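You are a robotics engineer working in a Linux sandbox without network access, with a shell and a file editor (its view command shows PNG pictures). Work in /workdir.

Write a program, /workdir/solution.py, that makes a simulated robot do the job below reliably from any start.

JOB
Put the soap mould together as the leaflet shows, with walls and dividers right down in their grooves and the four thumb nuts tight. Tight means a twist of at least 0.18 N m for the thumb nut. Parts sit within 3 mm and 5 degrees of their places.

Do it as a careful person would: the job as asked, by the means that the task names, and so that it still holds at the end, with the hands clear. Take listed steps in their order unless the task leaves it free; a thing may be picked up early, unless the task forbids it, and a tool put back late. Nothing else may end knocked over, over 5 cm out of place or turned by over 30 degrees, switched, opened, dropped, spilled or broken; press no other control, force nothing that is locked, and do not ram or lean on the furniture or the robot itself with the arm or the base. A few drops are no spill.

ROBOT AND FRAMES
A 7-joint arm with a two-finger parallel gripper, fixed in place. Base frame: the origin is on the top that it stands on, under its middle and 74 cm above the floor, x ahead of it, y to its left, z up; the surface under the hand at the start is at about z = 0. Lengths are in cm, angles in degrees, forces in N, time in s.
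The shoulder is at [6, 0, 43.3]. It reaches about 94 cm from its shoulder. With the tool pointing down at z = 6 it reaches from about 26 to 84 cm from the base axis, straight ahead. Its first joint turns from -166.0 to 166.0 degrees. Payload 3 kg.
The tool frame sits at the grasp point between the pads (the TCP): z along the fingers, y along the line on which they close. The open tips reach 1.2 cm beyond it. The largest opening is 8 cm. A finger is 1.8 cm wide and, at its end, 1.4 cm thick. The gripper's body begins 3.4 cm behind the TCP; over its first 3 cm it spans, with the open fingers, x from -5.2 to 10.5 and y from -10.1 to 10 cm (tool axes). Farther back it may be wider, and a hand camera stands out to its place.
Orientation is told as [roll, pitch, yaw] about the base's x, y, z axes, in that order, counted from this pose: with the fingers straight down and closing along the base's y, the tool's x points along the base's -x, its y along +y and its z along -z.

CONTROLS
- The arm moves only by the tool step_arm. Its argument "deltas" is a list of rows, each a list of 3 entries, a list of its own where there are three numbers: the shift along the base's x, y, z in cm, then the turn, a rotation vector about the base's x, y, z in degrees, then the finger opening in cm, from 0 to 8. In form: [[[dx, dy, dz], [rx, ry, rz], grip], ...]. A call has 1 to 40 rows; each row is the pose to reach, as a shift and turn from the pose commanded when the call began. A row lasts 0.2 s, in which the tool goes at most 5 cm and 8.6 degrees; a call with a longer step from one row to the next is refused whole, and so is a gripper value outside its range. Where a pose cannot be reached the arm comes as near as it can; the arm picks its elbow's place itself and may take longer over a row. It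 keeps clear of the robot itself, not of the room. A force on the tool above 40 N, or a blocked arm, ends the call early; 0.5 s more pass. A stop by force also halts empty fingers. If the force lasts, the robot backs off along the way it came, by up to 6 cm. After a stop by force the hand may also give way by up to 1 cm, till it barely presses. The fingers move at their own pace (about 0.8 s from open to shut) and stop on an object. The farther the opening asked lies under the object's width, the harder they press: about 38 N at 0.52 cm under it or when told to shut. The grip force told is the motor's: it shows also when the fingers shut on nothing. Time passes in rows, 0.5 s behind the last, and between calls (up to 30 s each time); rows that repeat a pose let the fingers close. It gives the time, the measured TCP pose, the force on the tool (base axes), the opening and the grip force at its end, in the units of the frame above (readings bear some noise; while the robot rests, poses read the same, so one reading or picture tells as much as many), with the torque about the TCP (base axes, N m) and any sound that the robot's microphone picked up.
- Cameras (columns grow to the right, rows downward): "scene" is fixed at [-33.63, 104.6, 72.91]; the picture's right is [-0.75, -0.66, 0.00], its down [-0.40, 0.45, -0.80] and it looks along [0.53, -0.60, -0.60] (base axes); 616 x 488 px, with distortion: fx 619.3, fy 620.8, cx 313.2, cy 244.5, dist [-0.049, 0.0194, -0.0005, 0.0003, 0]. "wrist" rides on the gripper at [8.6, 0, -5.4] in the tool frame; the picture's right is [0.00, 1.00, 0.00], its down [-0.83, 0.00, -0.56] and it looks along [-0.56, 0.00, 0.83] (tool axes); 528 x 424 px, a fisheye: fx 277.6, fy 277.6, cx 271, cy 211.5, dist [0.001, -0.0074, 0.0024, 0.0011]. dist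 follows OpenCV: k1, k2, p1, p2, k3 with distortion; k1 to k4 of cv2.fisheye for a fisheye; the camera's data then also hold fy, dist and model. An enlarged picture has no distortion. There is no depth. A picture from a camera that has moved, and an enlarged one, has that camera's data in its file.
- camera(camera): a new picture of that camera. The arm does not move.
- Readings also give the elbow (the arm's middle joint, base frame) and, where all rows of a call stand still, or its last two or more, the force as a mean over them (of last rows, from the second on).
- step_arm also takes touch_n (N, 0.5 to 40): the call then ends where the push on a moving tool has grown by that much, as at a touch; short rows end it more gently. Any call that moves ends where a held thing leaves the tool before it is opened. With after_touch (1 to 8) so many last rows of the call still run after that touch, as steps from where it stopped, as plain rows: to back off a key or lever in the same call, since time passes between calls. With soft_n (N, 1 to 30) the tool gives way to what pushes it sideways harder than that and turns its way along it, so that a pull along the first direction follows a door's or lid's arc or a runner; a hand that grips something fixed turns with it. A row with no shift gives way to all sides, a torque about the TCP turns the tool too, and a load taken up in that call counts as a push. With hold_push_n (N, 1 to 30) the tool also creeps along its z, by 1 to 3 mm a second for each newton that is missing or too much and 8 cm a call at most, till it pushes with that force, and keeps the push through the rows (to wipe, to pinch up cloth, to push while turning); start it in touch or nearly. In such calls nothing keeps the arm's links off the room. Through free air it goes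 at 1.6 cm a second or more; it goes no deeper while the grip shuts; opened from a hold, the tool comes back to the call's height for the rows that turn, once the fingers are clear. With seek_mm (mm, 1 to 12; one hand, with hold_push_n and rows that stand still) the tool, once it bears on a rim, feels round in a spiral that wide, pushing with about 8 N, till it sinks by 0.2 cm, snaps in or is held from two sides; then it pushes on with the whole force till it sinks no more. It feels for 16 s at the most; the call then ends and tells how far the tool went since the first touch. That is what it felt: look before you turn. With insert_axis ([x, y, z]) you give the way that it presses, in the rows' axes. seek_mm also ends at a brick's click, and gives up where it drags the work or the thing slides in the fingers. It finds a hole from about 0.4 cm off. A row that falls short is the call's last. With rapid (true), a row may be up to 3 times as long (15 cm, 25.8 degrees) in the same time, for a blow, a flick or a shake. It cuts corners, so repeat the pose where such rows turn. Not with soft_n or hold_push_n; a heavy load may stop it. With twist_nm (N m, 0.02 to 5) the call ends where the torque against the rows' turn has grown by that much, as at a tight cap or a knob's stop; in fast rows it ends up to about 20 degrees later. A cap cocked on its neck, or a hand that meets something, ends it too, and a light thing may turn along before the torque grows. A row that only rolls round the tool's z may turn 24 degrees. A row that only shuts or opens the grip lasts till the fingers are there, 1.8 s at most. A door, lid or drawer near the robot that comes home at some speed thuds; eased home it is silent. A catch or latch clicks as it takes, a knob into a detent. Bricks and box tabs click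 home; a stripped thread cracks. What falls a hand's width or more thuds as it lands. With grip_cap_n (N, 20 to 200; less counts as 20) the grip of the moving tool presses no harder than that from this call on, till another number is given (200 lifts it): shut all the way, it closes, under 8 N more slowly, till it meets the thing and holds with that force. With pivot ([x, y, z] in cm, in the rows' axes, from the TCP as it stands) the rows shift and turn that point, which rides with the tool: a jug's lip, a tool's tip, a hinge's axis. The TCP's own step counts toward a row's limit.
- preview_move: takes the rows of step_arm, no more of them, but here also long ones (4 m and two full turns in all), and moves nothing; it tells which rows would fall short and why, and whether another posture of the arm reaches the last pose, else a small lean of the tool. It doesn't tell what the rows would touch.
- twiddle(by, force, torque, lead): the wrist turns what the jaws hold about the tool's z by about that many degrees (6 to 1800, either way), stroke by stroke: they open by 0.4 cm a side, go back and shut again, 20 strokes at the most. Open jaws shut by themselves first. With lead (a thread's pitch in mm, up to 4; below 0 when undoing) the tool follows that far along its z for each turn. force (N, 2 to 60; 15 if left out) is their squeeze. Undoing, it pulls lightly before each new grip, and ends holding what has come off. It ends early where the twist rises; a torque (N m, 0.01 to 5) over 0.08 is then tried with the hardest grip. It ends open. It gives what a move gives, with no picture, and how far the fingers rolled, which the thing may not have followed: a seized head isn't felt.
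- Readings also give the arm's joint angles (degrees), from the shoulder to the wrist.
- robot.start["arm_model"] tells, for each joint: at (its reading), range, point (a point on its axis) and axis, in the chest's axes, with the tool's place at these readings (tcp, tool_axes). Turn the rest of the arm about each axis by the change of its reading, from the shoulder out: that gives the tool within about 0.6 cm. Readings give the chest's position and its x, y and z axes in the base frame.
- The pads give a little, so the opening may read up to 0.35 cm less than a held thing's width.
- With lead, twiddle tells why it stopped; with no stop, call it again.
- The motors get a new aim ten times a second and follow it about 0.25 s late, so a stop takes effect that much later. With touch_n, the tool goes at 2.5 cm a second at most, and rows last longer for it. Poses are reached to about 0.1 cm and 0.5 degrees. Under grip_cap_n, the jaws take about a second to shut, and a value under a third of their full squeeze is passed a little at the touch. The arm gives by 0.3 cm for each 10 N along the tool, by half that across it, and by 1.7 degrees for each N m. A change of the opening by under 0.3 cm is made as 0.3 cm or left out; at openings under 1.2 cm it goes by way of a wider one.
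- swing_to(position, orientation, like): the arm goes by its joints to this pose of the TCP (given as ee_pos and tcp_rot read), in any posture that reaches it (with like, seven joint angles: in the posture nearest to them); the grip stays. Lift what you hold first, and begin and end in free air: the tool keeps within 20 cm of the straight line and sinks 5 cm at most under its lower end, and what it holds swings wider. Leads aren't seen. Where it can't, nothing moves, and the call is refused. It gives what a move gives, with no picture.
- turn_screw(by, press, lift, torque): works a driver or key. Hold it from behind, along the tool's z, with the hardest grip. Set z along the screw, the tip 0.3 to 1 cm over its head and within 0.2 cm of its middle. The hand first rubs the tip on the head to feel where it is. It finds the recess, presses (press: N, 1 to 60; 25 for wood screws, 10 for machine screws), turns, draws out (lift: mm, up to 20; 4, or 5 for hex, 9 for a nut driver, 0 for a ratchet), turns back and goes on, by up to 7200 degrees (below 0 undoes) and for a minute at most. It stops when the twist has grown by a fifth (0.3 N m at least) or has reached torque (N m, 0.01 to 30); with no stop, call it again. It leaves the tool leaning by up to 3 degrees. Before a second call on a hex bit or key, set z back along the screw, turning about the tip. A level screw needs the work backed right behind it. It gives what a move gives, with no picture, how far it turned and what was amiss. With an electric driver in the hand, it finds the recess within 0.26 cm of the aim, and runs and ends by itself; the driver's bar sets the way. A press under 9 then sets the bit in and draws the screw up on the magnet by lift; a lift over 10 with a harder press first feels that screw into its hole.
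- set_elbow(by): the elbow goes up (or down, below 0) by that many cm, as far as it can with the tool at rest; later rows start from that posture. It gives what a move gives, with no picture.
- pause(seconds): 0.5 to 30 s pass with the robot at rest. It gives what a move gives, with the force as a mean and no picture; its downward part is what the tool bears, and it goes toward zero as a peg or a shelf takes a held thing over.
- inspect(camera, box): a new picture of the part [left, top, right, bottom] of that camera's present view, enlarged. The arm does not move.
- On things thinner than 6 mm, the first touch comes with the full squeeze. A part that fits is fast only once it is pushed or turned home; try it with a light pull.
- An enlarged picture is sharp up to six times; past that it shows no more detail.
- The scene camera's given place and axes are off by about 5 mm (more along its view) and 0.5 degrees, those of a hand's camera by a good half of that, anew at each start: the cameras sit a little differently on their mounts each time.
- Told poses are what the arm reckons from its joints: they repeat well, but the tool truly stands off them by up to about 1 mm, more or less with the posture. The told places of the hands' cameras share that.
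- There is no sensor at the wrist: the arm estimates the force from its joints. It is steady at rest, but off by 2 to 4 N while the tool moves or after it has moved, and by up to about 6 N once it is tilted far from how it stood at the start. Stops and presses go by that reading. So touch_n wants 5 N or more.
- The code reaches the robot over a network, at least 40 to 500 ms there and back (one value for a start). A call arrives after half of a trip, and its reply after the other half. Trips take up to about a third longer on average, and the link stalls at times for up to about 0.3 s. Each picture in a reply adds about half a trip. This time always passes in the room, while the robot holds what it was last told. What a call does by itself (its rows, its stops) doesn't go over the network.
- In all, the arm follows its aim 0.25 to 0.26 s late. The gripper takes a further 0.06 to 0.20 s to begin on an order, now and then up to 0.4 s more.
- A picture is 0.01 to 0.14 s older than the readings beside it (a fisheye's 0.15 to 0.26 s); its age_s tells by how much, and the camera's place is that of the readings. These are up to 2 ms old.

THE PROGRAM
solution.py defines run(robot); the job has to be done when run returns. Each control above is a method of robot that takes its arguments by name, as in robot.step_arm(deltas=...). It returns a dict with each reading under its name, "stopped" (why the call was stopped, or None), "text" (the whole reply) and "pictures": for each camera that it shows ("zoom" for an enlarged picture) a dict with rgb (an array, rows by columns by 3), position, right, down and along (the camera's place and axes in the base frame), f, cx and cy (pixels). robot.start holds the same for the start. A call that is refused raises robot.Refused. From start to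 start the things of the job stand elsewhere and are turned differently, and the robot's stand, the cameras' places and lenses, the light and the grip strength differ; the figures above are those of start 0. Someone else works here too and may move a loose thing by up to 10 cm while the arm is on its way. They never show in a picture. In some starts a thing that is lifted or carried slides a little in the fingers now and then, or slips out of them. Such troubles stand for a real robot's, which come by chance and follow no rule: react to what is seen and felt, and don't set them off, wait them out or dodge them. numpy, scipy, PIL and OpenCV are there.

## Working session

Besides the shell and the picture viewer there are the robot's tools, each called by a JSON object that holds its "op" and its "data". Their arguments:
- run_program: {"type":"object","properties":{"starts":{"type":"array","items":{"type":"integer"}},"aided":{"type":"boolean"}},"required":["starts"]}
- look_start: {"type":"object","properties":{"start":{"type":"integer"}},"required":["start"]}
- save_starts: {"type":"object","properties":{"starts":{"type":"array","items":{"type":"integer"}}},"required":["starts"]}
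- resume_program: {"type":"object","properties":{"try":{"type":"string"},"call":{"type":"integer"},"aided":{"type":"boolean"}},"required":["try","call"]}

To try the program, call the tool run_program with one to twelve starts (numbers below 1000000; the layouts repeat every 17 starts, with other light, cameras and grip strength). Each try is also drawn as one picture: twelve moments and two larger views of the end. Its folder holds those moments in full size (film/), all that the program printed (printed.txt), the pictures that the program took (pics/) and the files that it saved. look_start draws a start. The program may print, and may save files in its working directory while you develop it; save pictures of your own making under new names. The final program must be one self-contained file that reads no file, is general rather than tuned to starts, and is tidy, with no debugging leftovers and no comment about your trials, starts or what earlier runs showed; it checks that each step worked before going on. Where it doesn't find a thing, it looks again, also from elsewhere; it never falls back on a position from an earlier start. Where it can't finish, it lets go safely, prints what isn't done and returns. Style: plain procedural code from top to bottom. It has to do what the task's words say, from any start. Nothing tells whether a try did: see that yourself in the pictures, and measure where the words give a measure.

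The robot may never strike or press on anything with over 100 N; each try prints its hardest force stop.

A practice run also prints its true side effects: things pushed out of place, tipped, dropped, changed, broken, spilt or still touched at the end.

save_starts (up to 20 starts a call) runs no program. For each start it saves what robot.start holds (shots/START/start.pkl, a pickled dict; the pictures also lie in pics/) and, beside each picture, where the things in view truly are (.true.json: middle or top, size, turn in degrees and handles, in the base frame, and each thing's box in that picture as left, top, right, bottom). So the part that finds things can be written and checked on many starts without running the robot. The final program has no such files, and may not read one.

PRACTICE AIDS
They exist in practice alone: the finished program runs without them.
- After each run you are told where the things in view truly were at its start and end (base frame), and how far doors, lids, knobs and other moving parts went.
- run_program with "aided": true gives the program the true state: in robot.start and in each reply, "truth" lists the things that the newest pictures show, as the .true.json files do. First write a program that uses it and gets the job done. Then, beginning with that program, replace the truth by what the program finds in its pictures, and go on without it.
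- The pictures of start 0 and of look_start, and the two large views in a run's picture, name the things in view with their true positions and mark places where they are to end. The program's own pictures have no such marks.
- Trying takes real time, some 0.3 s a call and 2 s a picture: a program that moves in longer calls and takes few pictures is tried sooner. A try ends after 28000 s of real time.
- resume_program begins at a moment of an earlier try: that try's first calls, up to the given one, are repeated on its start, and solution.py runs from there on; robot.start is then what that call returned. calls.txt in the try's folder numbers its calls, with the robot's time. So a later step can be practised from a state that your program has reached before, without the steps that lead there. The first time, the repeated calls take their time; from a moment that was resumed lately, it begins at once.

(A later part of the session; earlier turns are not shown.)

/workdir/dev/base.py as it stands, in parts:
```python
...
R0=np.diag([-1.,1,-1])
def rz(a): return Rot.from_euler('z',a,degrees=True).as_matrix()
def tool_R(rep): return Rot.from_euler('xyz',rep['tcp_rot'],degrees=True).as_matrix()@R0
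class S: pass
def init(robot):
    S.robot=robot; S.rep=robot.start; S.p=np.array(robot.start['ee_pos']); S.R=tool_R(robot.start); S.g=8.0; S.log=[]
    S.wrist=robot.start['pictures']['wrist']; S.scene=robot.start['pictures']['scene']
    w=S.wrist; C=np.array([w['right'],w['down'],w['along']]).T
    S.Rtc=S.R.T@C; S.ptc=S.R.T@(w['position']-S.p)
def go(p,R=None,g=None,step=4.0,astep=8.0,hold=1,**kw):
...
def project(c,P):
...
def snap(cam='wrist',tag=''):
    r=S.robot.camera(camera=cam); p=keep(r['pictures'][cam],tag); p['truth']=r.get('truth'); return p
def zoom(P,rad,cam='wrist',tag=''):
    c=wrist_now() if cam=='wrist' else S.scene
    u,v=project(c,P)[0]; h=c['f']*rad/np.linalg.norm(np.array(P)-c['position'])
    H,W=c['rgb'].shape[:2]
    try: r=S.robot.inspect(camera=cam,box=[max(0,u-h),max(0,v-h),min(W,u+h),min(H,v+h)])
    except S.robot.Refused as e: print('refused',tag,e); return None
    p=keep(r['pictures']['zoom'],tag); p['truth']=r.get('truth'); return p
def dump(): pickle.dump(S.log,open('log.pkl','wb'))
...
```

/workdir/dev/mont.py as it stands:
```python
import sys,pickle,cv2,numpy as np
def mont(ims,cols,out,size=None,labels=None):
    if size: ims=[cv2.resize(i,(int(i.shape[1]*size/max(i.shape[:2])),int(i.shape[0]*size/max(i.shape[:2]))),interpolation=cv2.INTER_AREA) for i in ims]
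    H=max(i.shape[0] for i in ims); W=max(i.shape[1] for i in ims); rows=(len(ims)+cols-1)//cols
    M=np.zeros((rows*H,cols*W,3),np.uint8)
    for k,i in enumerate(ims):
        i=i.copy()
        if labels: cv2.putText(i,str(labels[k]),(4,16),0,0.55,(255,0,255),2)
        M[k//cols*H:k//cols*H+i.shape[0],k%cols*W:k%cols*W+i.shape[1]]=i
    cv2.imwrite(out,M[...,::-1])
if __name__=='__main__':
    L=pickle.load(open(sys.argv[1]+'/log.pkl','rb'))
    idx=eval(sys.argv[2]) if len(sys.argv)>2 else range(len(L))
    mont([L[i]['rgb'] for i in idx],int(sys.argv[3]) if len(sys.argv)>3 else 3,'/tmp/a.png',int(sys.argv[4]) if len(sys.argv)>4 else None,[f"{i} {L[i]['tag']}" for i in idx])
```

View /tmp/a.png

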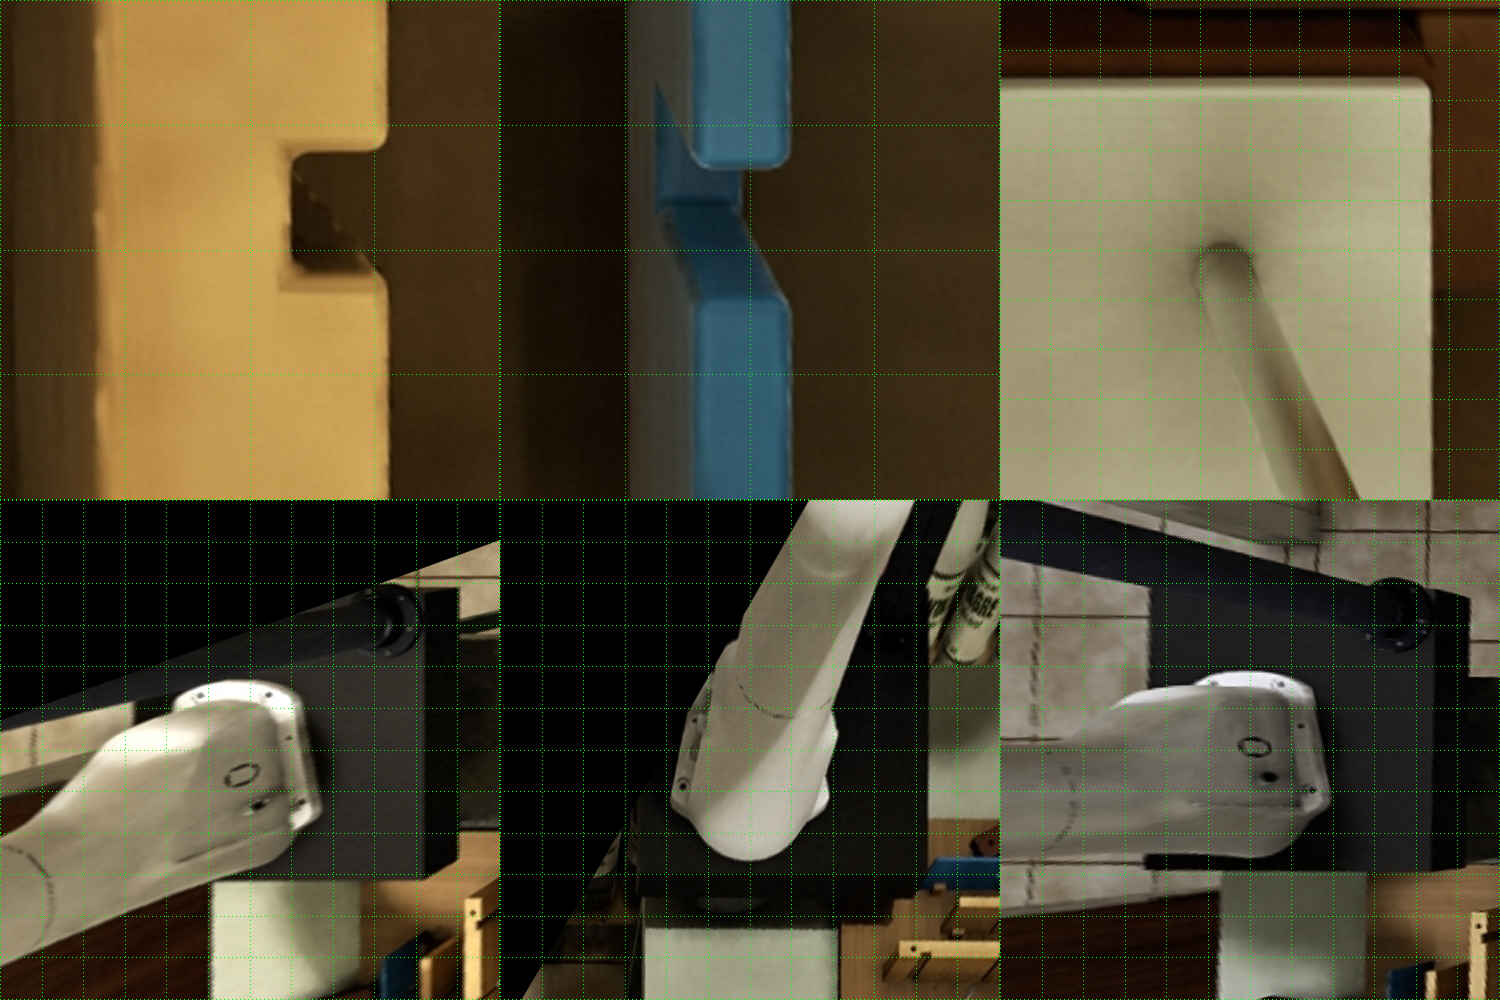

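```bash
cd /workdir; cat >> dev/base.py <<'EOF'
from scipy.optimize import least_squares
def fk(q):
    m=S.model; R=np.eye(3); t=np.zeros(3)
    for a,p,d in zip(m['axis'],m['point'],np.radians(np.array(q)-m['at'])):
        a=np.array(a)/np.linalg.norm(a); Q=cv2.Rodrigues(a*d)[0]; t=t+R@(p-Q@p); R=R@Q
    return S.chest+t+R@m['tcp'], R@np.array(m['tool_axes']).T
def ik(p,R,q3=0):
    lo,hi=np.array(S.model['range']).T
    az=np.degrees(np.arctan2(p[1],p[0]-6)); yaw=np.degrees(np.arctan2(R[1,1],R[0,1]))-90
    q7=(az-yaw+225)%360-225
    def res(q):
        P,Q=fk(q); return np.r_[P-p,cv2.Rodrigues(Q@R.T)[0].ravel()*30,(q[2]-q3)*.001]
    s=least_squares(res,np.clip([az-q3,25,q3,115,0,40,q7],lo+2,hi-2),bounds=(lo+1,hi-1),max_nfev=60)
    return s.x,np.linalg.norm(s.fun[:6])
def rpy(R): return list(Rot.from_matrix(R@R0).as_euler('xyz',degrees=True))
def swing(p,R,q3=0):
    q,e=ik(np.array(p,float),R,q3)
    S.rep=S.robot.swing_to(position=list(map(float,p)),orientation=rpy(R),like=list(q)); 
    print('swing',np.round(q),round(e,2),S.rep['joint angles'],S.rep['ee_pos'],S.rep['stopped']); return S.rep
def step(rows,**kw):
    S.rep=S.robot.step_arm(deltas=[[list(map(float,a)),list(map(float,b)),float(g)] for a,b,g in rows],**kw); return S.rep
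def say(t=''):
    r=S.rep; print(t,r['t'],r['ee_pos'],r['tcp_rot'],r['contact_force'],r['wrist_torque'],r['gripper_width'],r['grip_force'],r['stopped'])
def lean(az,th): return Rot.from_rotvec(np.array([np.sin(np.radians(az)),-np.cos(np.radians(az)),0])*th,degrees=True).as_matrix()
def prev(p,R):
    d=np.array(p)-S.rep['ee_pos']; rv=Rot.from_matrix(R@tool_R(S.rep).T).as_rotvec(degrees=True)
    r=S.robot.preview_move(deltas=[[list(d),list(rv),S.g]]); print(p,np.round(rpy(R)),round(ik(np.array(p),R)[1],2),r['text'])
EOF
sed -i "s/^    S.wrist=robot.start/    S.model=robot.start.get('arm_model'); S.chest=np.array(robot.start['chest position'])\n    S.wrist=robot.start/" dev/base.py
cat > dev/e3.py <<'EOF'
def run(robot):
    init(robot); Z=[0,0,0]
    swing([34.5,31,16],R0); S.g=0
    step([(Z,Z,0)]); say('closed'); snap(tag='closed')
    for k in range(3):
        step([([0,0,-2],Z,0)]); say('down')
    for d in ([.02,0,0],[.02,0,0],[.02,0,0],[.05,0,0],[.05,0,0],[-.05,0,0],[-.05,0,0],[-.05,0,0],[0,.03,0],[0,.03,0],[0,.05,0],[0,-.05,0],[0,-.05,0],Z,Z):
        step([(d,Z,0)]*2); say(str(d))
    for d in ([.1,0,0],[.1,0,0],[.2,0,0],[0,.2,0],[0,.2,0],[0,0,.2],[0,0,.2]):
        step([(Z,d,0)]*2); say('rot'+str(d))
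    go([34.5,31,5.5],R0); say('above')
    for k in range(2):
        step([([0,0,-.1*i],Z,0) for i in range(1,25)],touch_n=5); say('touch'); print(S.rep['text'])
        S.rep=robot.pause(seconds=1); say('pause')
        for j in range(3): step([([0,0,-.1],Z,0)]*3); say('push'); print(S.rep.get('mean force'))
        step([([0,0,1],Z,0)]); say('up')
    go([34.5,31,20],R0,g=8)
    swing([20,35,14],rz(250)@R0)
    for y in (30,28,27,26,25,24): prev([10,y,2],rz(270)@R0)
    for th in (10,20,30,40): prev([9.9,22.3,2],lean(-90,th)@rz(270)@R0)
    for th in (40,50,60): prev([9.9,22.3,2],lean(-90,th)@rz(90)@R0)
    for y in (26,24): prev([10,y,2],lean(-90,20)@rz(270)@R0)
    swing([30,60,16],R0)
    for p,th in (([34.5,71.5,5],0),([34.5,71.5,14],0),([34.5,72.3,5],0),([34.5,73,5],0),([30,75,2.5],0),([30,74,2.5],0),([30,77.5,3],10),([30,77.5,3],20),([30,77.5,3],30),([36.5,77.5,3],30),([36.5,77.5,3],40)):
        prev(p,lean(70,th)@R0)
    swing([36,-8,16],R0)
    for x in (28,27,26,25): prev([x,-8,2.5],R0)
    dump()
EOF
cat dev/base.py dev/e3.py > solution.py
```

```text
(no output)
```

{"op": "run_program", "data": {"starts": [1]}}

```text
start 1: the program ran to its end; ended at 84 s after 75 calls; force stops 0; side effects: none; picture: runs/007_start1/film.png
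truly, at the start (base frame, cm): side wall middle [33.5, 50.0, 3.5], turned 180.0 degrees; end wall middle [34.5, 56.0, 3.5], turned 180.0 degrees; clamp bar middle [37.1, 69.4, 1.8], turned 69.0 degrees; side wall middle [33.5, 12.0, 3.5], turned 0.0 degrees; end wall middle [34.5, 6.0, 3.5], turned 0.0 degrees; clamp bar middle [27.5, -8.2, 1.8], turned -46.0 degrees; long divider middle [34.5, 61.5, 3.4], turned 0.0 degrees; short divider middle [34.5, 0.5, 3.4], turned 0.0 degrees; thumb nut middle [13.7, 46.7, 1.2], turned -172.0 degrees; thumb nut middle [10.7, 33.6, 1.2], turned 2.0 degrees; thumb nut middle [14.0, 28.1, 1.2], turned -1.0 degrees; thumb nut middle [9.9, 22.3, 1.2], turned -178.0 degrees; mould base middle [34.5, 31.0, 5.4], turned -90.0 degrees; mould work board middle [31.5, 31.0, 1.2], turned -90.0 degrees; soap mould leaflet middle [58.5, 31.0, 13.3], turned -90.0 degrees
truly, at the end (base frame, cm): side wall middle [33.5, 50.0, 3.5], turned -180.0 degrees; end wall middle [34.5, 56.0, 3.5], turned -180.0 degrees; clamp bar middle [37.1, 69.4, 1.8], turned 69.0 degrees; side wall middle [33.5, 12.0, 3.5], turned 0.0 degrees; end wall middle [34.5, 6.0, 3.5], turned 0.0 degrees; clamp bar middle [27.5, -8.2, 1.8], turned -46.0 degrees; long divider middle [34.5, 61.5, 3.4], turned 0.0 degrees; short divider middle [34.5, 0.5, 3.4], turned 0.0 degrees; thumb nut middle [13.7, 46.7, 1.2], turned -172.0 degrees; thumb nut middle [10.7, 33.6, 1.2], turned 2.0 degrees; thumb nut middle [14.0, 28.1, 1.2], turned -1.0 degrees; thumb nut middle [9.9, 22.3, 1.2], turned -178.0 degrees; mould base middle [34.5, 31.0, 5.4], turned -90.0 degrees; mould work board middle [31.5, 31.0, 1.2], turned -90.0 degrees
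3, 2] [  0. -40. -90.] 0.0 would fall short: row 1 (row 1: the arm would meet the robot's body; short by 1.4 cm and 3.0 degrees; no clear posture reaches the last pose from here; it does with the tool turned by [-11.0, -8.0, 7.0] degrees about the base axes)
[9.9, 22.3, 2] [-0. 40. 90.] 0.0 would fall short: row 1 (row 1: the arm would meet the robot's body; short by 7.5 cm and 60.0 degrees; another posture of the arm reaches the last pose)
[9.9, 22.3, 2] [-0. 50. 90.] 0.0 would fall short: row 1 (row 1: the arm would meet the robot's body; short by 7.3 cm and 58.0 degrees; another posture of the arm reaches the last pose)
[9.9, 22.3, 2] [-0. 60. 90.] 0.0 would fall short: row 1 (row 1: the arm would meet the robot's body; short by 6.9 cm and 55.0 degrees; another posture of the arm reaches the last pose)
[10, 26, 2] [  0. -20. -90.] 0.0 every row is in reach
[10, 24, 2] [  0. -20. -90.] 0.0 would fall short: row 1 (row 1: the arm would meet the robot's body; short by 2.5 cm and 4.0 degrees; no clear posture reaches the last pose from here; it does with the tool turned by [-15.0, 0.0, 0.0] degrees about the base axes)
swing [ 51.  41.  18. 104. -19.  38.  80.] 0.0 [51.7, 40.8, 17.4, 103.7, -18.2, 38.3, 79.5] [30.01, 59.98, 16.0] None
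[34.5, 71.5, 5] [0. 0. 0.] 0.0 every row is in reach
[34.5, 71.5, 14] [0. 0. 0.] 0.0 every row is in reach
[34.5, 72.3, 5] [0. 0. 0.] 0.0 every row is in reach
[34.5, 73, 5] [0. 0. 0.] 0.0 every row is in reach
[30, 75, 2.5] [0. 0. 0.] 0.72 would fall short: row 1 (row 1: the arm is stretched; short by 0.9 cm and 0.0 degrees; no clear posture reaches the last pose from here)
[30, 74, 2.5] [0. 0. 0.] 0.0 every row is in reach
[30, 77.5, 3] [ 9. -3. -0.] 0.17 every row is in reach
[30, 77.5, 3] [19. -7. -1.] 0.0 every row is in reach
[30, 77.5, 3] [ 28. -10.  -3.] 0.0 every row is in reach
[36.5, 77.5, 3] [ 28. -10.  -3.] 0.0 every row is in reach
[36.5, 77.5, 3] [ 38. -13.  -4.] 0.0 every row is in reach
swing [ 75.  26. -70. 163.  75.  25. -66.] 0.0 [72.8, 23.7, -68.9, 163.6, 72.2, 23.3, -65.2] [35.98, -8.01, 16.0] None
[28, -8, 2.5] [0. 0. 0.] 0.0 every row is in reach
[27, -8, 2.5] [0. 0. 0.] 0.0 every row is in reach
[26, -8, 2.5] [0. 0. 0.] 0.0 every row is in reach
[25, -8, 2.5] [0. 0. 0.] 0.0 would fall short: row 1 (row 1: the arm would meet the robot's body; short by 1.1 cm and 0.0 degrees; no clear posture reaches the last pose from here; it does with the tool turned by [-11.0, 11.0, 0.0] degrees about the base axes)
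```

```bash
cd /workdir; cut -c1-230 runs/007_start1/printed.txt | grep -v "^chest\|^elbow\|^joints allow\|^truly"
```

```text
swing [ 68.  15. -17. 151.  17.  15.  35.] 0.0 [66.1, 15.0, -15.5, 151.0, 15.8, 15.0, 35.8] [34.51, 30.95, 16.04] None
closed 3.6 [34.49, 30.98, 16.03] [0.0, 0.0, 0.0] [0.3, -0.4, 0.6] [0.04, -0.04, 0.04] 0.0 30.5 None
down 5.0 [34.5, 30.99, 14.0] [0.0, 0.0, 0.0] [-0.1, -0.1, -1.6] [-0.07, -0.15, 0.07] 0.0 30.8 None
down 6.0 [34.46, 31.0, 12.0] [0.0, 0.0, 0.0] [-0.1, 0.4, -0.3] [-0.12, -0.12, 0.02] 0.0 30.5 None
down 7.0 [34.44, 31.04, 10.02] [0.0, 0.0, 0.0] [0.6, 0.4, 0.2] [-0.1, -0.04, 0.01] 0.0 30.2 None
[0.02, 0, 0] 8.2 [34.57, 30.96, 10.03] [0.0, 0.0, 0.0] [0.8, 1.0, -0.2] [-0.2, -0.02, -0.02] 0.0 30.4 None
[0.02, 0, 0] 9.3 [34.57, 30.97, 10.03] [0.0, 0.0, 0.0] [0.9, 1.0, -0.4] [-0.21, -0.02, -0.01] 0.0 30.4 None
[0.02, 0, 0] 10.5 [34.57, 30.97, 10.03] [0.0, 0.0, 0.0] [0.8, 1.0, -0.2] [-0.2, -0.02, -0.02] 0.0 30.7 None
[0.05, 0, 0] 11.7 [34.57, 30.97, 10.03] [0.0, 0.0, 0.0] [1.0, 1.0, 0.0] [-0.21, -0.01, -0.01] 0.0 30.3 None
[0.05, 0, 0] 12.9 [34.65, 31.01, 10.0] [0.0, 0.0, 0.0] [1.2, 0.6, 0.0] [-0.19, -0.02, -0.03] 0.0 31.2 None
[-0.05, 0, 0] 14.1 [34.65, 31.01, 10.0] [0.0, 0.0, 0.0] [1.3, 0.7, -0.1] [-0.23, 0.02, -0.03] 0.0 30.4 None
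[-0.05, 0, 0] 15.2 [34.57, 30.97, 10.01] [0.0, 0.0, 0.0] [2.1, 0.2, 0.4] [-0.11, 0.05, -0.03] 0.0 30.5 None
[-0.05, 0, 0] 16.4 [34.57, 30.97, 10.01] [0.0, 0.0, 0.0] [1.8, 0.2, 0.2] [-0.11, 0.04, -0.03] 0.0 30.3 None
[0, 0.03, 0] 17.6 [34.49, 31.07, 10.01] [0.0, 0.0, 0.0] [1.3, 0.4, -0.9] [-0.06, -0.03, 0.02] 0.0 30.8 None
[0, 0.03, 0] 18.8 [34.49, 31.08, 10.02] [0.0, 0.0, 0.0] [1.0, 0.3, -0.9] [-0.06, -0.05, 0.04] 0.0 29.9 None
[0, 0.05, 0] 19.9 [34.49, 31.08, 10.02] [0.0, 0.0, 0.0] [0.8, 0.2, -0.9] [-0.05, -0.07, 0.05] 0.0 30.4 None
[0, -0.05, 0] 21.1 [34.49, 31.07, 10.02] [0.0, 0.0, 0.0] [1.2, 0.4, -1.0] [-0.08, -0.03, 0.01] 0.0 30.7 None
[0, -0.05, 0] 22.4 [34.49, 31.07, 10.02] [0.0, 0.0, 0.0] [1.1, 0.5, -1.0] [-0.08, -0.03, 0.01] 0.0 30.4 None
[0, 0, 0] 23.5 [34.49, 31.07, 10.02] [0.0, 0.0, 0.0] [1.1, 0.3, -0.8] [-0.06, -0.03, 0.03] 0.0 31.0 None
[0, 0, 0] 24.7 [34.49, 31.08, 10.02] [0.0, 0.0, 0.0] [1.1, 0.3, -1.1] [-0.07, -0.03, 0.02] 0.0 31.0 None
rot[0.1, 0, 0] 25.9 [34.49, 31.07, 10.02] [0.0, 0.0, 0.0] [1.0, 0.2, -1.0] [-0.08, -0.05, 0.03] 0.0 29.9 None
rot[0.1, 0, 0] 27.0 [34.49, 31.07, 10.02] [0.0, 0.0, 0.0] [0.9, 0.2, -1.0] [-0.07, -0.06, 0.01] 0.0 30.3 None
rot[0.2, 0, 0] 28.2 [34.55, 30.96, 9.99] [0.4, 0.3, 0.0] [-0.1, -0.8, 0.4] [0.09, -0.12, 0.03] 0.0 30.8 None
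rot[0, 0.2, 0] 29.4 [34.54, 30.97, 9.99] [0.4, 0.3, 0.0] [0.1, -1.1, 0.5] [0.12, -0.1, 0.05] 0.0 30.4 None
rot[0, 0.2, 0] 30.5 [34.53, 30.97, 9.99] [0.4, 0.3, 0.0] [0.0, -0.9, 0.3] [0.1, -0.12, 0.03] 0.0 30.4 None
rot[0, 0, 0.2] 31.7 [34.53, 30.97, 9.99] [0.4, 0.3, 0.0] [0.2, -0.8, 0.4] [0.09, -0.11, 0.04] 0.0 30.6 None
rot[0, 0, 0.2] 32.9 [34.54, 30.97, 9.99] [0.4, 0.3, 0.5] [0.9, -0.6, -0.2] [0.06, 0.02, 0.04] 0.0 30.4 None
above 34.3 [34.46, 31.05, 5.53] [0.0, 0.0, 0.1] [1.6, 1.1, -0.6] [-0.17, 0.07, -0.08] 0.0 30.2 None
touch 37.7 [34.46, 31.04, 4.42] [0.0, 0.0, 0.1] [0.5, 0.1, 0.3] [-0.06, -0.04, -0.04] 0.0 30.7 stopped in row 13: the force on the tool changed by as much as was asked; the commanded pose now lies on the row's line, as far along a
t: 37.7
ee_pos: [34.46, 31.04, 4.42]
tcp_rot: [0.0, 0.0, 0.1]
contact_force: [0.5, 0.1, 0.3]
wrist_torque: [-0.06, -0.04, -0.04]
gripper_width: 0.0
grip_force: 30.7
joint angles: [52.5, 37.2, 0.0, 142.8, 24.7, 0.0, 27.7]
stopped in row 13: the force on the tool changed by as much as was asked; the commanded pose now lies on the row's line, as far along as the tool got
pause 39.5 [34.45, 31.04, 4.42] [0.0, 0.0, 0.1] [0.3, 0.1, 0.4] [-0.08, -0.06, -0.02] 0.0 30.7 None
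push 40.8 [34.46, 31.04, 4.42] [0.0, 0.0, 0.1] [-0.1, -0.5, 3.1] [-0.09, -0.04, -0.04] 0.0 30.8 None
[-0.05, -0.29, 3.08]
push 42.2 [34.46, 31.05, 4.42] [0.0, 0.0, 0.1] [-0.7, -1.1, 6.1] [-0.11, -0.01, -0.04] 0.0 30.4 None
[-0.78, -1.05, 5.98]
push 43.6 [34.46, 31.05, 4.42] [0.1, 0.0, 0.1] [-1.5, -1.8, 9.0] [-0.12, -0.03, 0.02] 0.0 30.6 None
[-1.42, -1.71, 8.86]
up 44.6 [34.41, 31.0, 5.12] [0.0, 0.0, 0.1] [0.3, 0.5, -0.3] [-0.19, 0.02, 0.0] 0.0 30.3 None
touch 47.2 [34.48, 31.11, 4.41] [0.0, 0.0, 0.1] [-0.5, -1.0, 0.9] [0.0, 0.02, 0.12] 0.0 30.9 stopped in row 9: the force on the tool changed by as much as was asked; the commanded pose now lies on the row's line, as far along as t
t: 47.2
ee_pos: [34.48, 31.11, 4.41]
tcp_rot: [0.0, 0.0, 0.1]
contact_force: [-0.5, -1.0, 0.9]
wrist_torque: [0.0, 0.02, 0.12]
gripper_width: 0.0
grip_force: 30.9
joint angles: [52.5, 37.2, 0.0, 142.7, 24.7, 0.1, 27.7]
stopped in row 9: the force on the tool changed by as much as was asked; the commanded pose now lies on the row's line, as far along as the tool got
pause 49.0 [34.48, 31.11, 4.41] [0.0, 0.0, 0.1] [-0.2, -0.6, -0.2] [0.0, 0.01, 0.09] 0.0 30.3 None
push 50.4 [34.48, 31.11, 4.41] [0.0, 0.0, 0.1] [-0.6, -1.1, 2.6] [0.0, 0.04, 0.12] 0.0 30.6 None
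[-0.65, -1.24, 2.89]
push 51.7 [34.48, 31.12, 4.41] [0.0, 0.0, 0.1] [-1.3, -2.1, 5.9] [0.01, 0.03, 0.1] 0.0 30.4 None
[-1.33, -1.97, 5.67]
push 53.1 [34.49, 31.12, 4.41] [0.1, 0.0, 0.1] [-2.1, -2.7, 8.4] [0.0, 0.07, 0.11] 0.0 30.0 None
[-1.94, -2.65, 8.56]
up 54.1 [34.42, 31.03, 5.09] [0.0, 0.0, 0.1] [-0.1, -1.0, -0.2] [0.1, -0.02, -0.28] 0.0 30.3 None
swing [  81.   15.   -9.  158.   17.    8. -194.] 0.0 [80.6, 15.0, -8.2, 157.8, 17.5, 7.9, -194.9] [19.96, 35.0, 14.01] None
[10, 30, 2] [  0.   0. -90.] 0.0 every row is in reach
[10, 28, 2] [  0.   0. -90.] 0.0 every row is in reach
[10, 27, 2] [  0.   0. -90.] 0.0 every row is in reach
[10, 26, 2] [  0.   0. -90.] 0.0 would fall short: row 1 (row 1: the arm would meet the robot's body; short by 2.0 cm and 2.0 degrees; no clear posture reaches the last pose from here; it does with the tool turned by [-11.0, -11.0
[10, 25, 2] [  0.   0. -90.] 0.0 would fall short: row 1 (row 1: the arm would meet the robot's body; short by 3.8 cm and 4.0 degrees; no clear posture reaches the last pose from here; it does with the tool turned by [-30.0, 0.0, 
[10, 24, 2] [  0.   0. -90.] 0.0 would fall short: row 1 (row 1: the arm would meet the robot's body; short by 5.4 cm and 6.0 degrees; no clear posture reaches the last pose from here; it does with the tool turned by [-30.0, 0.0, 
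[9.9, 22.3, 2] [  0. -10. -90.] 0.0 would fall short: row 1 (row 1: the arm would meet the robot's body; short by 5.5 cm and 6.0 degrees; no clear posture reaches the last pose from here)
[9.9, 22.3, 2] [  0. -20. -90.] 0.0 would fall short: row 1 (row 1: the arm would meet the robot's body; short by 4.5 cm and 7.0 degrees; no clear posture reaches the last pose from here; it does with the tool turned by [-30.0, 0.
[9.9, 22.3, 2] [  0. -30. -90.] 0.0 would fall short: row 1 (row 1: the arm would meet the robot's body; short by 3.4 cm and 6.0 degrees; no clear posture reaches the last pose from here; it does with the tool turned by [-15.0, 0.
[9.9, 22.3, 2] [  0. -40. -90.] 0.0 would fall short: row 1 (row 1: the arm would meet the robot's body; short by 1.4 cm and 3.0 degrees; no clear posture reaches the last pose from here; it does with the tool turned by [-11.0, -8
[9.9, 22.3, 2] [-0. 40. 90.] 0.0 would fall short: row 1 (row 1: the arm would meet the robot's body; short by 7.5 cm and 60.0 degrees; another posture of the arm reaches the last pose)
[9.9, 22.3, 2] [-0. 50. 90.] 0.0 would fall short: row 1 (row 1: the arm would meet the robot's body; short by 7.3 cm and 58.0 degrees; another posture of the arm reaches the last pose)
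[9.9, 22.3, 2] [-0. 60. 90.] 0.0 would fall short: row 1 (row 1: the arm would meet the robot's body; short by 6.9 cm and 55.0 degrees; another posture of the arm reaches the last pose)
[10, 26, 2] [  0. -20. -90.] 0.0 every row is in reach
[10, 24, 2] [  0. -20. -90.] 0.0 would fall short: row 1 (row 1: the arm would meet the robot's body; short by 2.5 cm and 4.0 degrees; no clear posture reaches the last pose from here; it does with the tool turned by [-15.0, 0.0, 
swing [ 51.  41.  18. 104. -19.  38.  80.] 0.0 [51.7, 40.8, 17.4, 103.7, -18.2, 38.3, 79.5] [30.01, 59.98, 16.0] None
[34.5, 71.5, 5] [0. 0. 0.] 0.0 every row is in reach
[34.5, 71.5, 14] [0. 0. 0.] 0.0 every row is in reach
[34.5, 72.3, 5] [0. 0. 0.] 0.0 every row is in reach
[34.5, 73, 5] [0. 0. 0.] 0.0 every row is in reach
[30, 75, 2.5] [0. 0. 0.] 0.72 would fall short: row 1 (row 1: the arm is stretched; short by 0.9 cm and 0.0 degrees; no clear posture reaches the last pose from here)
[30, 74, 2.5] [0. 0. 0.] 0.0 every row is in reach
[30, 77.5, 3] [ 9. -3. -0.] 0.17 every row is in reach
[30, 77.5, 3] [19. -7. -1.] 0.0 every row is in reach
[30, 77.5, 3] [ 28. -10.  -3.] 0.0 every row is in reach
[36.5, 77.5, 3] [ 28. -10.  -3.] 0.0 every row is in reach
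[36.5, 77.5, 3] [ 38. -13.  -4.] 0.0 every row is in reach
swing [ 75.  26. -70. 163.  75.  25. -66.] 0.0 [72.8, 23.7, -68.9, 163.6, 72.2, 23.3, -65.2] [35.98, -8.01, 16.0] None
[28, -8, 2.5] [0. 0. 0.] 0.0 every row is in reach
[27, -8, 2.5] [0. 0. 0.] 0.0 every row is in reach
[26, -8, 2.5] [0. 0. 0.] 0.0 every row is in reach
[25, -8, 2.5] [0. 0. 0.] 0.0 would fall short: row 1 (row 1: the arm would meet the robot's body; short by 1.1 cm and 0.0 degrees; no clear posture reaches the last pose from here; it does with the tool turned by [-11.0, 11.0, 0.0
```

```bash
cd /workdir; python3 - <<'EOF'
s=open('dev/base.py').read()
a=s.index('def fk(q)'); b=s.index('def rpy(')
s=s[:a]+'''def fk(q):
    m=S.model; R=np.eye(3); t=np.zeros(3); A=[];O=[]
    for a,p,d in zip(m['axis'],m['point'],np.radians(np.array(q)-m['at'])):
        a=np.array(a)/np.linalg.norm(a); A.append(R@a); O.append(t+R@p); Q=cv2.Rodrigues(a*d)[0]; t=t+R@(p-Q@p); R=R@Q
    P=t+R@m['tcp']; A=np.array(A)
    return S.chest+P, R@np.array(m['tool_axes']).T, np.vstack([np.cross(A,P-np.array(O)).T,30*A.T])
def ik(p,R,q3=0):
    lo,hi=np.array(S.model['range']).T
    az=np.degrees(np.arctan2(p[1],p[0]-6)); yaw=np.degrees(np.arctan2(R[1,1],R[0,1]))-90
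    q=np.array([az,25,0,115,0,40,(az-yaw+225)%360-225.])
    for k in range(60):
        P,Q,J=fk(q); e=np.r_[p-P,30*Rot.from_matrix(R@Q.T).as_rotvec()]
        pull=np.zeros(7); pull[2]=-np.radians(q[2])*.3*(k<45); pull[4]=-np.radians(q[4])*.15*(k<45)
        d=pull+J.T@np.linalg.solve(J@J.T+np.eye(6)*(4 if k<20 else .3),e-J@pull)
        q=np.clip(q+np.degrees(d)/max(1,abs(d).max()/.3),lo+1,hi-1)
    return q,np.linalg.norm(e)
'''+s[b:]
open('dev/base.py','w').write(s)
EOF
cat > dev/e4.py <<'EOF'
def run(robot):
    init(robot); Z=[0,0,0]
    c=S.scene; p=np.array([22,50,24.]); d=p-c['position']; a=np.degrees(np.arctan2(d[1],d[0])); el=np.degrees(np.arcsin(-d[2]/np.linalg.norm(d)))
    swing(p,rz(a+90)@R0); zoom(p+[0,0,8],16,'scene','profile')
    swing(p,rz(a+180)@R0); zoom(p+[0,0,8],16,'scene','front')
    swing(p,lean(a,-el)@rz(a+90)@R0); zoom(p+[0,0,8],16,'scene','profile2')
    swing(p,lean(a,-el)@rz(a+180)@R0); zoom(p+[0,0,8],16,'scene','front2')
    for P,yaw in (([34.5,41,14],0),([34.5,50,14],90)):
        P=np.array(P,float); swing(P,rz(yaw)@R0); C=P.copy()
        def mv(d,n=1,tag='',**kw):
            d=np.array(d,float); C[:]+=d; step([(d*(i+1)/n,Z,8) for i in range(n)],**kw); print(tag,d,n,np.round(S.rep['ee_pos']-C,2),S.rep['tcp_rot'],S.rep['joint angles'])
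        for k in range(6): mv([0,0,-.2])
        for k in range(3): mv([0,0,1]); mv([0,0,-1],10)
        for k in range(2): mv([0,0,1]); mv([0,0,-1],10,'touch',touch_n=8)
        for k in range(2): mv([0,0,1]); mv([0,0,-1],10,'soft',soft_n=8)
        for k in range(3): mv([.3,0,0]); mv([-.3,0,0])
    dump()
EOF
cat dev/base.py dev/e4.py > solution.py
```

```text
(no output)
```

{"op": "run_program", "data": {"starts": [0]}}

```text
start 0: the program ran to its end; ended at 96 s after 62 calls; force stops 0; side effects: none; picture: runs/008_start0/film.png
truly, at the start (base frame, cm): side wall middle [33.5, 60.0, 3.5], turned -180.0 degrees; end wall middle [34.5, 66.0, 3.5], turned -180.0 degrees; clamp bar middle [29.3, 78.0, 1.8], turned -69.0 degrees; side wall middle [33.5, 22.0, 3.5], turned 0.0 degrees; end wall middle [34.5, 16.0, 3.5], turned 0.0 degrees; clamp bar middle [39.0, -2.8, 1.4], turned 19.0 degrees; long divider middle [34.5, 71.5, 3.4], turned 0.0 degrees; short divider middle [34.5, 10.5, 3.4], turned 0.0 degrees; thumb nut middle [12.9, 56.8, 1.2], turned -50.0 degrees; thumb nut middle [9.7, 42.3, 1.2], turned -34.0 degrees; thumb nut middle [10.3, 35.1, 1.2], turned -129.0 degrees; thumb nut middle [9.7, 30.0, 1.2], turned -67.0 degrees; soap mould leaflet middle [59.2, 39.8, 13.3], turned -90.0 degrees; mould base middle [34.5, 41.0, 5.4], turned -90.0 degrees; mould work board middle [31.5, 41.0, 1.2], turned -90.0 degrees
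truly, at the end (base frame, cm): side wall middle [33.5, 60.0, 3.5], turned -180.0 degrees; end wall middle [34.5, 66.0, 3.5], turned -180.0 degrees; clamp bar middle [29.3, 78.0, 1.8], turned -69.0 degrees; side wall middle [33.5, 22.0, 3.5], turned 0.0 degrees; end wall middle [34.5, 16.0, 3.5], turned 0.0 degrees; clamp bar middle [39.0, -2.8, 1.4], turned 19.0 degrees; long divider middle [34.5, 71.5, 3.4], turned 0.0 degrees; short divider middle [34.5, 10.5, 3.4], turned 0.0 degrees; thumb nut middle [12.9, 56.8, 1.2], turned -50.0 degrees; thumb nut middle [9.7, 42.3, 1.2], turned -34.0 degrees; thumb nut middle [10.3, 35.1, 1.2], turned -129.0 degrees; thumb nut middle [9.7, 30.0, 1.2], turned -67.0 degrees; mould base middle [34.5, 41.0, 5.4], turned -90.0 degrees; mould work board middle [31.5, 41.0, 1.2], turned -90.0 degrees; soap mould leaflet middle [59.2, 39.8, 13.3], turned -90.0 degrees
 [-0.02 -0.03 -0.02] [-0.1, 0.0, 90.0] [58.9, 33.6, 1.3, 120.3, -1.8, 26.1, -28.3]
 [ 0.   0.  -0.2] 1 [-0.04 -0.02 -0.05] [-0.1, 0.0, 90.0] [58.9, 33.8, 1.3, 120.2, -1.8, 25.9, -28.3]
 [ 0.   0.  -0.2] 1 [-0.05 -0.02 -0.04] [-0.1, 0.0, 90.0] [58.9, 34.1, 1.3, 120.1, -1.9, 25.7, -28.3]
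 [ 0.   0.  -0.2] 1 [-0.02  0.    0.06] [-0.1, -0.1, 90.0] [58.9, 34.3, 1.3, 120.0, -1.9, 25.6, -28.3]
 [ 0.   0.  -0.2] 1 [-0.04  0.02 -0.  ] [-0.1, -0.1, 90.0] [58.9, 34.7, 1.3, 119.9, -1.9, 25.3, -28.3]
 [0. 0. 1.] 1 [-0.03  0.   -0.02] [-0.1, -0.1, 90.0] [58.8, 33.3, 1.4, 120.3, -1.9, 26.3, -28.2]
 [ 0.  0. -1.] 10 [-0.03 -0.01 -0.  ] [-0.1, -0.1, 90.0] [58.8, 34.6, 1.4, 119.9, -2.1, 25.3, -28.2]
 [0. 0. 1.] 1 [-0.05 -0.04  0.01] [-0.1, -0.1, 90.0] [58.7, 33.2, 1.5, 120.4, -2.1, 26.3, -28.1]
 [ 0.  0. -1.] 10 [-0.01  0.   -0.  ] [-0.1, -0.1, 90.0] [58.7, 34.7, 1.5, 119.9, -2.2, 25.3, -28.1]
 [0. 0. 1.] 1 [-0.03 -0.04 -0.04] [-0.1, -0.1, 90.0] [58.6, 33.3, 1.6, 120.4, -2.2, 26.2, -28.1]
 [ 0.  0. -1.] 10 [0.04 0.04 0.01] [-0.1, -0.1, 90.0] [58.5, 34.7, 1.6, 119.8, -2.3, 25.4, -28.0]
 [0. 0. 1.] 1 [ 0.   -0.03  0.01] [-0.1, -0.1, 90.0] [58.4, 33.2, 1.7, 120.3, -2.3, 26.3, -28.0]
touch [ 0.  0. -1.] 10 [-0.01 -0.02 -0.01] [-0.1, -0.1, 90.0] [58.4, 34.7, 1.7, 119.9, -2.5, 25.3, -27.9]
 [0. 0. 1.] 1 [ 0.02 -0.01 -0.03] [-0.1, -0.1, 90.0] [58.3, 33.3, 1.8, 120.3, -2.5, 26.3, -27.9]
touch [ 0.  0. -1.] 10 [-0.03  0.    0.01] [-0.1, -0.1, 90.0] [58.3, 34.6, 1.8, 119.9, -2.6, 25.4, -27.8]
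 [0. 0. 1.] 1 [-0.03 -0.04 -0.01] [-0.1, -0.1, 90.0] [58.2, 33.2, 2.0, 120.4, -2.6, 26.2, -27.8]
soft [ 0.  0. -1.] 10 [-0.01 -0.01  0.04] [-0.1, -0.1, 90.0] [58.2, 34.6, 1.9, 119.9, -2.8, 25.4, -27.7]
 [0. 0. 1.] 1 [-0.01 -0.02 -0.07] [-0.1, -0.1, 90.0] [58.1, 33.3, 2.1, 120.4, -2.7, 26.2, -27.7]
soft [ 0.  0. -1.] 10 [ 0.01 -0.03 -0.  ] [-0.1, -0.1, 90.0] [58.1, 34.6, 2.0, 119.9, -2.9, 25.4, -27.6]
 [0.3 0.  0. ] 1 [0.05 0.02 0.03] [-0.1, -0.1, 90.0] [57.8, 34.8, 2.1, 119.5, -2.9, 25.6, -27.9]
 [-0.3  0.   0. ] 1 [-0.02 -0.02 -0.  ] [-0.1, -0.1, 90.0] [58.1, 34.7, 2.0, 119.9, -3.0, 25.3, -27.5]
 [0.3 0.  0. ] 1 [-0.05 -0.01  0.01] [-0.1, -0.1, 90.0] [57.8, 34.8, 2.1, 119.6, -2.9, 25.5, -27.8]
 [-0.3  0.   0. ] 1 [-0.03  0.   -0.01] [-0.1, -0.1, 90.0] [58.1, 34.7, 2.1, 119.9, -3.0, 25.3, -27.5]
 [0.3 0.  0. ] 1 [-0.03  0.   -0.03] [-0.1, -0.1, 90.0] [57.8, 34.8, 2.1, 119.6, -3.0, 25.5, -27.8]
 [-0.3  0.   0. ] 1 [-0.02  0.01 -0.  ] [-0.1, -0.1, 90.0] [58.0, 34.7, 2.1, 119.9, -3.0, 25.4, -27.5]
```

```bash
cd /workdir; cut -c1-200 runs/008_start0/printed.txt | grep -v "^truly"; cat > dev/t3.py <<'EOF'
import sys; sys.path.insert(0,'dev')
from base import *
from mont import mont
L=pickle.load(open('runs/008_start0/log.pkl','rb'))
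ims=[]
for c,ax in ((L[2],0),(L[3],1)):
    R=tool_R(c['rep']); p=np.array(c['rep']['ee_pos']); n=720
    a=np.linspace(-12,12,n); z=np.linspace(-21,3,n); A,Zz=np.meshgrid(a,z)
    P=p+A[...,None]*R[:,ax]+Zz[...,None]*R[:,2]; uv=project(c,P.reshape(-1,3)).astype(np.float32)
    im=cv2.remap(c['rgb'],uv[:,0].reshape(n,n),uv[:,1].reshape(n,n),cv2.INTER_LINEAR); im=(255*(im/255)**.6).astype(np.uint8)
    for k in range(0,n,60): im[::3,k]=(0,255,0); im[min(k+30,n-1),::3]=(0,255,0)
    im[630,:]=(255,0,0); im[:,360]=(255,0,0); ims.append(im)
mont(ims,2,'/tmp/a.png')
EOF
python3 dev/t3.py
```

```text
swing [ 72.  14.  -0. 133.  -0.  34.  27.] 0.0 [71.3, 13.7, 1.0, 132.5, -0.5, 33.8, 27.2] [21.95, 50.03, 24.02] None
swing [ 72.  14.  -0. 133.  -0.  34. -63.] 0.0 [69.5, 13.7, 2.6, 132.7, -1.2, 33.6, -62.5] [22.04, 49.99, 23.99] None
swing [ 61.  13.   7. 135.  59.  33. -29.] 0.0 [58.2, 13.4, 10.1, 135.3, 59.0, 32.4, -28.7] [21.94, 50.01, 23.96] None
swing [  61.   13.    7.  135.   59.   33. -119.] 0.0 [58.2, 13.4, 10.1, 135.2, 58.1, 32.4, -118.4] [21.98, 50.03, 24.05] None
swing [ 55.  25.  -0. 136.  -0.  19.  55.] 0.0 [55.0, 25.2, 0.1, 136.1, 0.0, 18.7, 55.1] [34.49, 40.92, 13.94] None
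 [ 0.   0.  -0.2] 1 [ 0.02 -0.04 -0.02] [0.1, 0.0, 0.1] [55.0, 25.5, 0.1, 136.0, 0.0, 18.4, 55.0]
 [ 0.   0.  -0.2] 1 [ 0.03 -0.06  0.04] [0.1, 0.0, 0.1] [55.0, 25.8, 0.1, 135.9, 0.0, 18.3, 55.0]
 [ 0.   0.  -0.2] 1 [ 0.04 -0.03  0.01] [0.1, 0.0, 0.1] [55.0, 26.1, 0.1, 135.8, 0.0, 18.0, 55.0]
 [ 0.   0.  -0.2] 1 [ 0.03 -0.03  0.01] [0.1, 0.0, 0.1] [55.0, 26.5, 0.1, 135.7, 0.0, 17.8, 55.0]
 [ 0.   0.  -0.2] 1 [ 0.02 -0.05 -0.  ] [0.1, 0.0, 0.1] [55.0, 26.8, 0.1, 135.6, 0.0, 17.6, 55.0]
 [ 0.   0.  -0.2] 1 [ 0.03 -0.05  0.03] [0.1, 0.0, 0.1] [55.0, 27.1, 0.1, 135.5, 0.0, 17.3, 55.0]
 [0. 0. 1.] 1 [ 0.02 -0.06 -0.03] [0.1, 0.0, 0.1] [55.0, 25.5, 0.1, 136.0, 0.0, 18.4, 55.0]
 [ 0.  0. -1.] 10 [ 0.04 -0.02  0.01] [0.1, 0.0, 0.1] [55.0, 27.1, 0.1, 135.5, 0.0, 17.3, 55.0]
 [0. 0. 1.] 1 [ 0.   -0.05 -0.02] [0.0, 0.0, 0.1] [55.0, 25.5, 0.1, 136.0, -0.1, 18.5, 55.1]
 [ 0.  0. -1.] 10 [ 0.    0.   -0.06] [0.1, 0.0, 0.1] [55.1, 27.1, 0.1, 135.5, -0.1, 17.3, 55.1]
 [0. 0. 1.] 1 [-0.04 -0.06 -0.02] [0.0, 0.0, 0.1] [55.1, 25.5, 0.1, 136.0, -0.1, 18.4, 55.1]
 [ 0.  0. -1.] 10 [ 0.01 -0.01 -0.  ] [0.1, 0.0, 0.1] [55.0, 27.1, 0.1, 135.5, -0.1, 17.3, 55.1]
 [0. 0. 1.] 1 [-0.02 -0.08  0.03] [0.1, 0.0, 0.1] [55.0, 25.4, 0.1, 136.1, -0.1, 18.5, 55.1]
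touch [ 0.  0. -1.] 10 [0.03 0.01 0.01] [0.1, 0.0, 0.1] [55.0, 27.1, 0.1, 135.5, -0.1, 17.4, 55.1]
 [0. 0. 1.] 1 [ 0.01 -0.04 -0.02] [0.1, 0.0, 0.1] [55.0, 25.5, 0.1, 136.0, -0.1, 18.4, 55.1]
touch [ 0.  0. -1.] 10 [ 0.01 -0.02 -0.  ] [0.1, 0.0, 0.1] [55.0, 27.1, 0.1, 135.5, -0.1, 17.3, 55.1]
 [0. 0. 1.] 1 [ 0.   -0.05  0.01] [0.1, 0.0, 0.1] [55.0, 25.5, 0.2, 136.0, -0.1, 18.5, 55.1]
soft [ 0.  0. -1.] 10 [ 0.04 -0.01 -0.04] [0.1, 0.0, 0.1] [55.0, 27.2, 0.2, 135.4, -0.1, 17.3, 55.1]
 [0. 0. 1.] 1 [ 0.01 -0.05 -0.05] [0.0, 0.0, 0.1] [55.0, 25.6, 0.2, 135.9, -0.1, 18.5, 55.1]
soft [ 0.  0. -1.] 10 [ 0.04 -0.03 -0.01] [0.1, 0.0, 0.1] [54.9, 27.1, 0.2, 135.5, -0.1, 17.3, 55.1]
 [0.3 0.  0. ] 1 [ 0.02 -0.03 -0.  ] [0.1, 0.0, 0.1] [54.7, 27.2, 0.2, 135.2, -0.1, 17.5, 54.8]
 [-0.3  0.   0. ] 1 [ 0.03 -0.04 -0.  ] [0.1, 0.0, 0.1] [55.0, 27.1, 0.2, 135.5, -0.1, 17.3, 55.1]
 [0.3 0.  0. ] 1 [-0.05 -0.04  0.01] [0.1, 0.0, 0.1] [54.7, 27.2, 0.2, 135.2, -0.1, 17.5, 54.9]
 [-0.3  0.   0. ] 1 [-0.04 -0.01 -0.  ] [0.1, 0.0, 0.1] [55.0, 27.1, 0.2, 135.5, -0.1, 17.3, 55.2]
 [0.3 0.  0. ] 1 [-0.04 -0.01  0.01] [0.1, 0.0, 0.1] [54.7, 27.2, 0.2, 135.2, -0.1, 17.5, 54.9]
 [-0.3  0.   0. ] 1 [-0.02 -0.03 -0.  ] [0.1, 0.0, 0.1] [55.0, 27.1, 0.2, 135.5, -0.2, 17.3, 55.2]
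swing [ 60.  33.  -0. 120.  -0.  27. -30.] 0.0 [58.9, 32.9, 1.3, 120.4, -1.8, 26.6, -28.5] [34.51, 49.99, 14.03] None
 [ 0.   0.  -0.2] 1 [-0.04  0.   -0.03] [-0.1, 0.0, 90.0] [59.0, 33.3, 1.3, 120.3, -1.8, 26.3, -28.3]
 [ 0.   0.  -0.2] 1 [-0.02 -0.03 -0.02] [-0.1, 0.0, 90.0] [58.9, 33.6, 1.3, 120.3, -1.8, 26.1, -28.3]
 [ 0.   0.  -0.2] 1 [-0.04 -0.02 -0.05] [-0.1, 0.0, 90.0] [58.9, 33.8, 1.3, 120.2, -1.8, 25.9, -28.3]
 [ 0.   0.  -0.2] 1 [-0.05 -0.02 -0.04] [-0.1, 0.0, 90.0] [58.9, 34.1, 1.3, 120.1, -1.9, 25.7, -28.3]
 [ 0.   0.  -0.2] 1 [-0.02  0.    0.06] [-0.1, -0.1, 90.0] [58.9, 34.3, 1.3, 120.0, -1.9, 25.6, -28.3]
 [ 0.   0.  -0.2] 1 [-0.04  0.02 -0.  ] [-0.1, -0.1, 90.0] [58.9, 34.7, 1.3, 119.9, -1.9, 25.3, -28.3]
 [0. 0. 1.] 1 [-0.03  0.   -0.02] [-0.1, -0.1, 90.0] [58.8, 33.3, 1.4, 120.3, -1.9, 26.3, -28.2]
 [ 0.  0. -1.] 10 [-0.03 -0.01 -0.  ] [-0.1, -0.1, 90.0] [58.8, 34.6, 1.4, 119.9, -2.1, 25.3, -28.2]
 [0. 0. 1.] 1 [-0.05 -0.04  0.01] [-0.1, -0.1, 90.0] [58.7, 33.2, 1.5, 120.4, -2.1, 26.3, -28.1]
 [ 0.  0. -1.] 10 [-0.01  0.   -0.  ] [-0.1, -0.1, 90.0] [58.7, 34.7, 1.5, 119.9, -2.2, 25.3, -28.1]
 [0. 0. 1.] 1 [-0.03 -0.04 -0.04] [-0.1, -0.1, 90.0] [58.6, 33.3, 1.6, 120.4, -2.2, 26.2, -28.1]
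 [ 0.  0. -1.] 10 [0.04 0.04 0.01] [-0.1, -0.1, 90.0] [58.5, 34.7, 1.6, 119.8, -2.3, 25.4, -28.0]
 [0. 0. 1.] 1 [ 0.   -0.03  0.01] [-0.1, -0.1, 90.0] [58.4, 33.2, 1.7, 120.3, -2.3, 26.3, -28.0]
touch [ 0.  0. -1.] 10 [-0.01 -0.02 -0.01] [-0.1, -0.1, 90.0] [58.4, 34.7, 1.7, 119.9, -2.5, 25.3, -27.9]
 [0. 0. 1.] 1 [ 0.02 -0.01 -0.03] [-0.1, -0.1, 90.0] [58.3, 33.3, 1.8, 120.3, -2.5, 26.3, -27.9]
touch [ 0.  0. -1.] 10 [-0.03  0.    0.01] [-0.1, -0.1, 90.0] [58.3, 34.6, 1.8, 119.9, -2.6, 25.4, -27.8]
 [0. 0. 1.] 1 [-0.03 -0.04 -0.01] [-0.1, -0.1, 90.0] [58.2, 33.2, 2.0, 120.4, -2.6, 26.2, -27.8]
soft [ 0.  0. -1.] 10 [-0.01 -0.01  0.04] [-0.1, -0.1, 90.0] [58.2, 34.6, 1.9, 119.9, -2.8, 25.4, -27.7]
 [0. 0. 1.] 1 [-0.01 -0.02 -0.07] [-0.1, -0.1, 90.0] [58.1, 33.3, 2.1, 120.4, -2.7, 26.2, -27.7]
soft [ 0.  0. -1.] 10 [ 0.01 -0.03 -0.  ] [-0.1, -0.1, 90.0] [58.1, 34.6, 2.0, 119.9, -2.9, 25.4, -27.6]
 [0.3 0.  0. ] 1 [0.05 0.02 0.03] [-0.1, -0.1, 90.0] [57.8, 34.8, 2.1, 119.5, -2.9, 25.6, -27.9]
 [-0.3  0.   0. ] 1 [-0.02 -0.02 -0.  ] [-0.1, -0.1, 90.0] [58.1, 34.7, 2.0, 119.9, -3.0, 25.3, -27.5]
 [0.3 0.  0. ] 1 [-0.05 -0.01  0.01] [-0.1, -0.1, 90.0] [57.8, 34.8, 2.1, 119.6, -2.9, 25.5, -27.8]
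 [-0.3  0.   0. ] 1 [-0.03  0.   -0.01] [-0.1, -0.1, 90.0] [58.1, 34.7, 2.1, 119.9, -3.0, 25.3, -27.5]
 [0.3 0.  0. ] 1 [-0.03  0.   -0.03] [-0.1, -0.1, 90.0] [57.8, 34.8, 2.1, 119.6, -3.0, 25.5, -27.8]
 [-0.3  0.   0. ] 1 [-0.02  0.01 -0.  ] [-0.1, -0.1, 90.0] [58.0, 34.7, 2.1, 119.9, -3.0, 25.4, -27.5]
```

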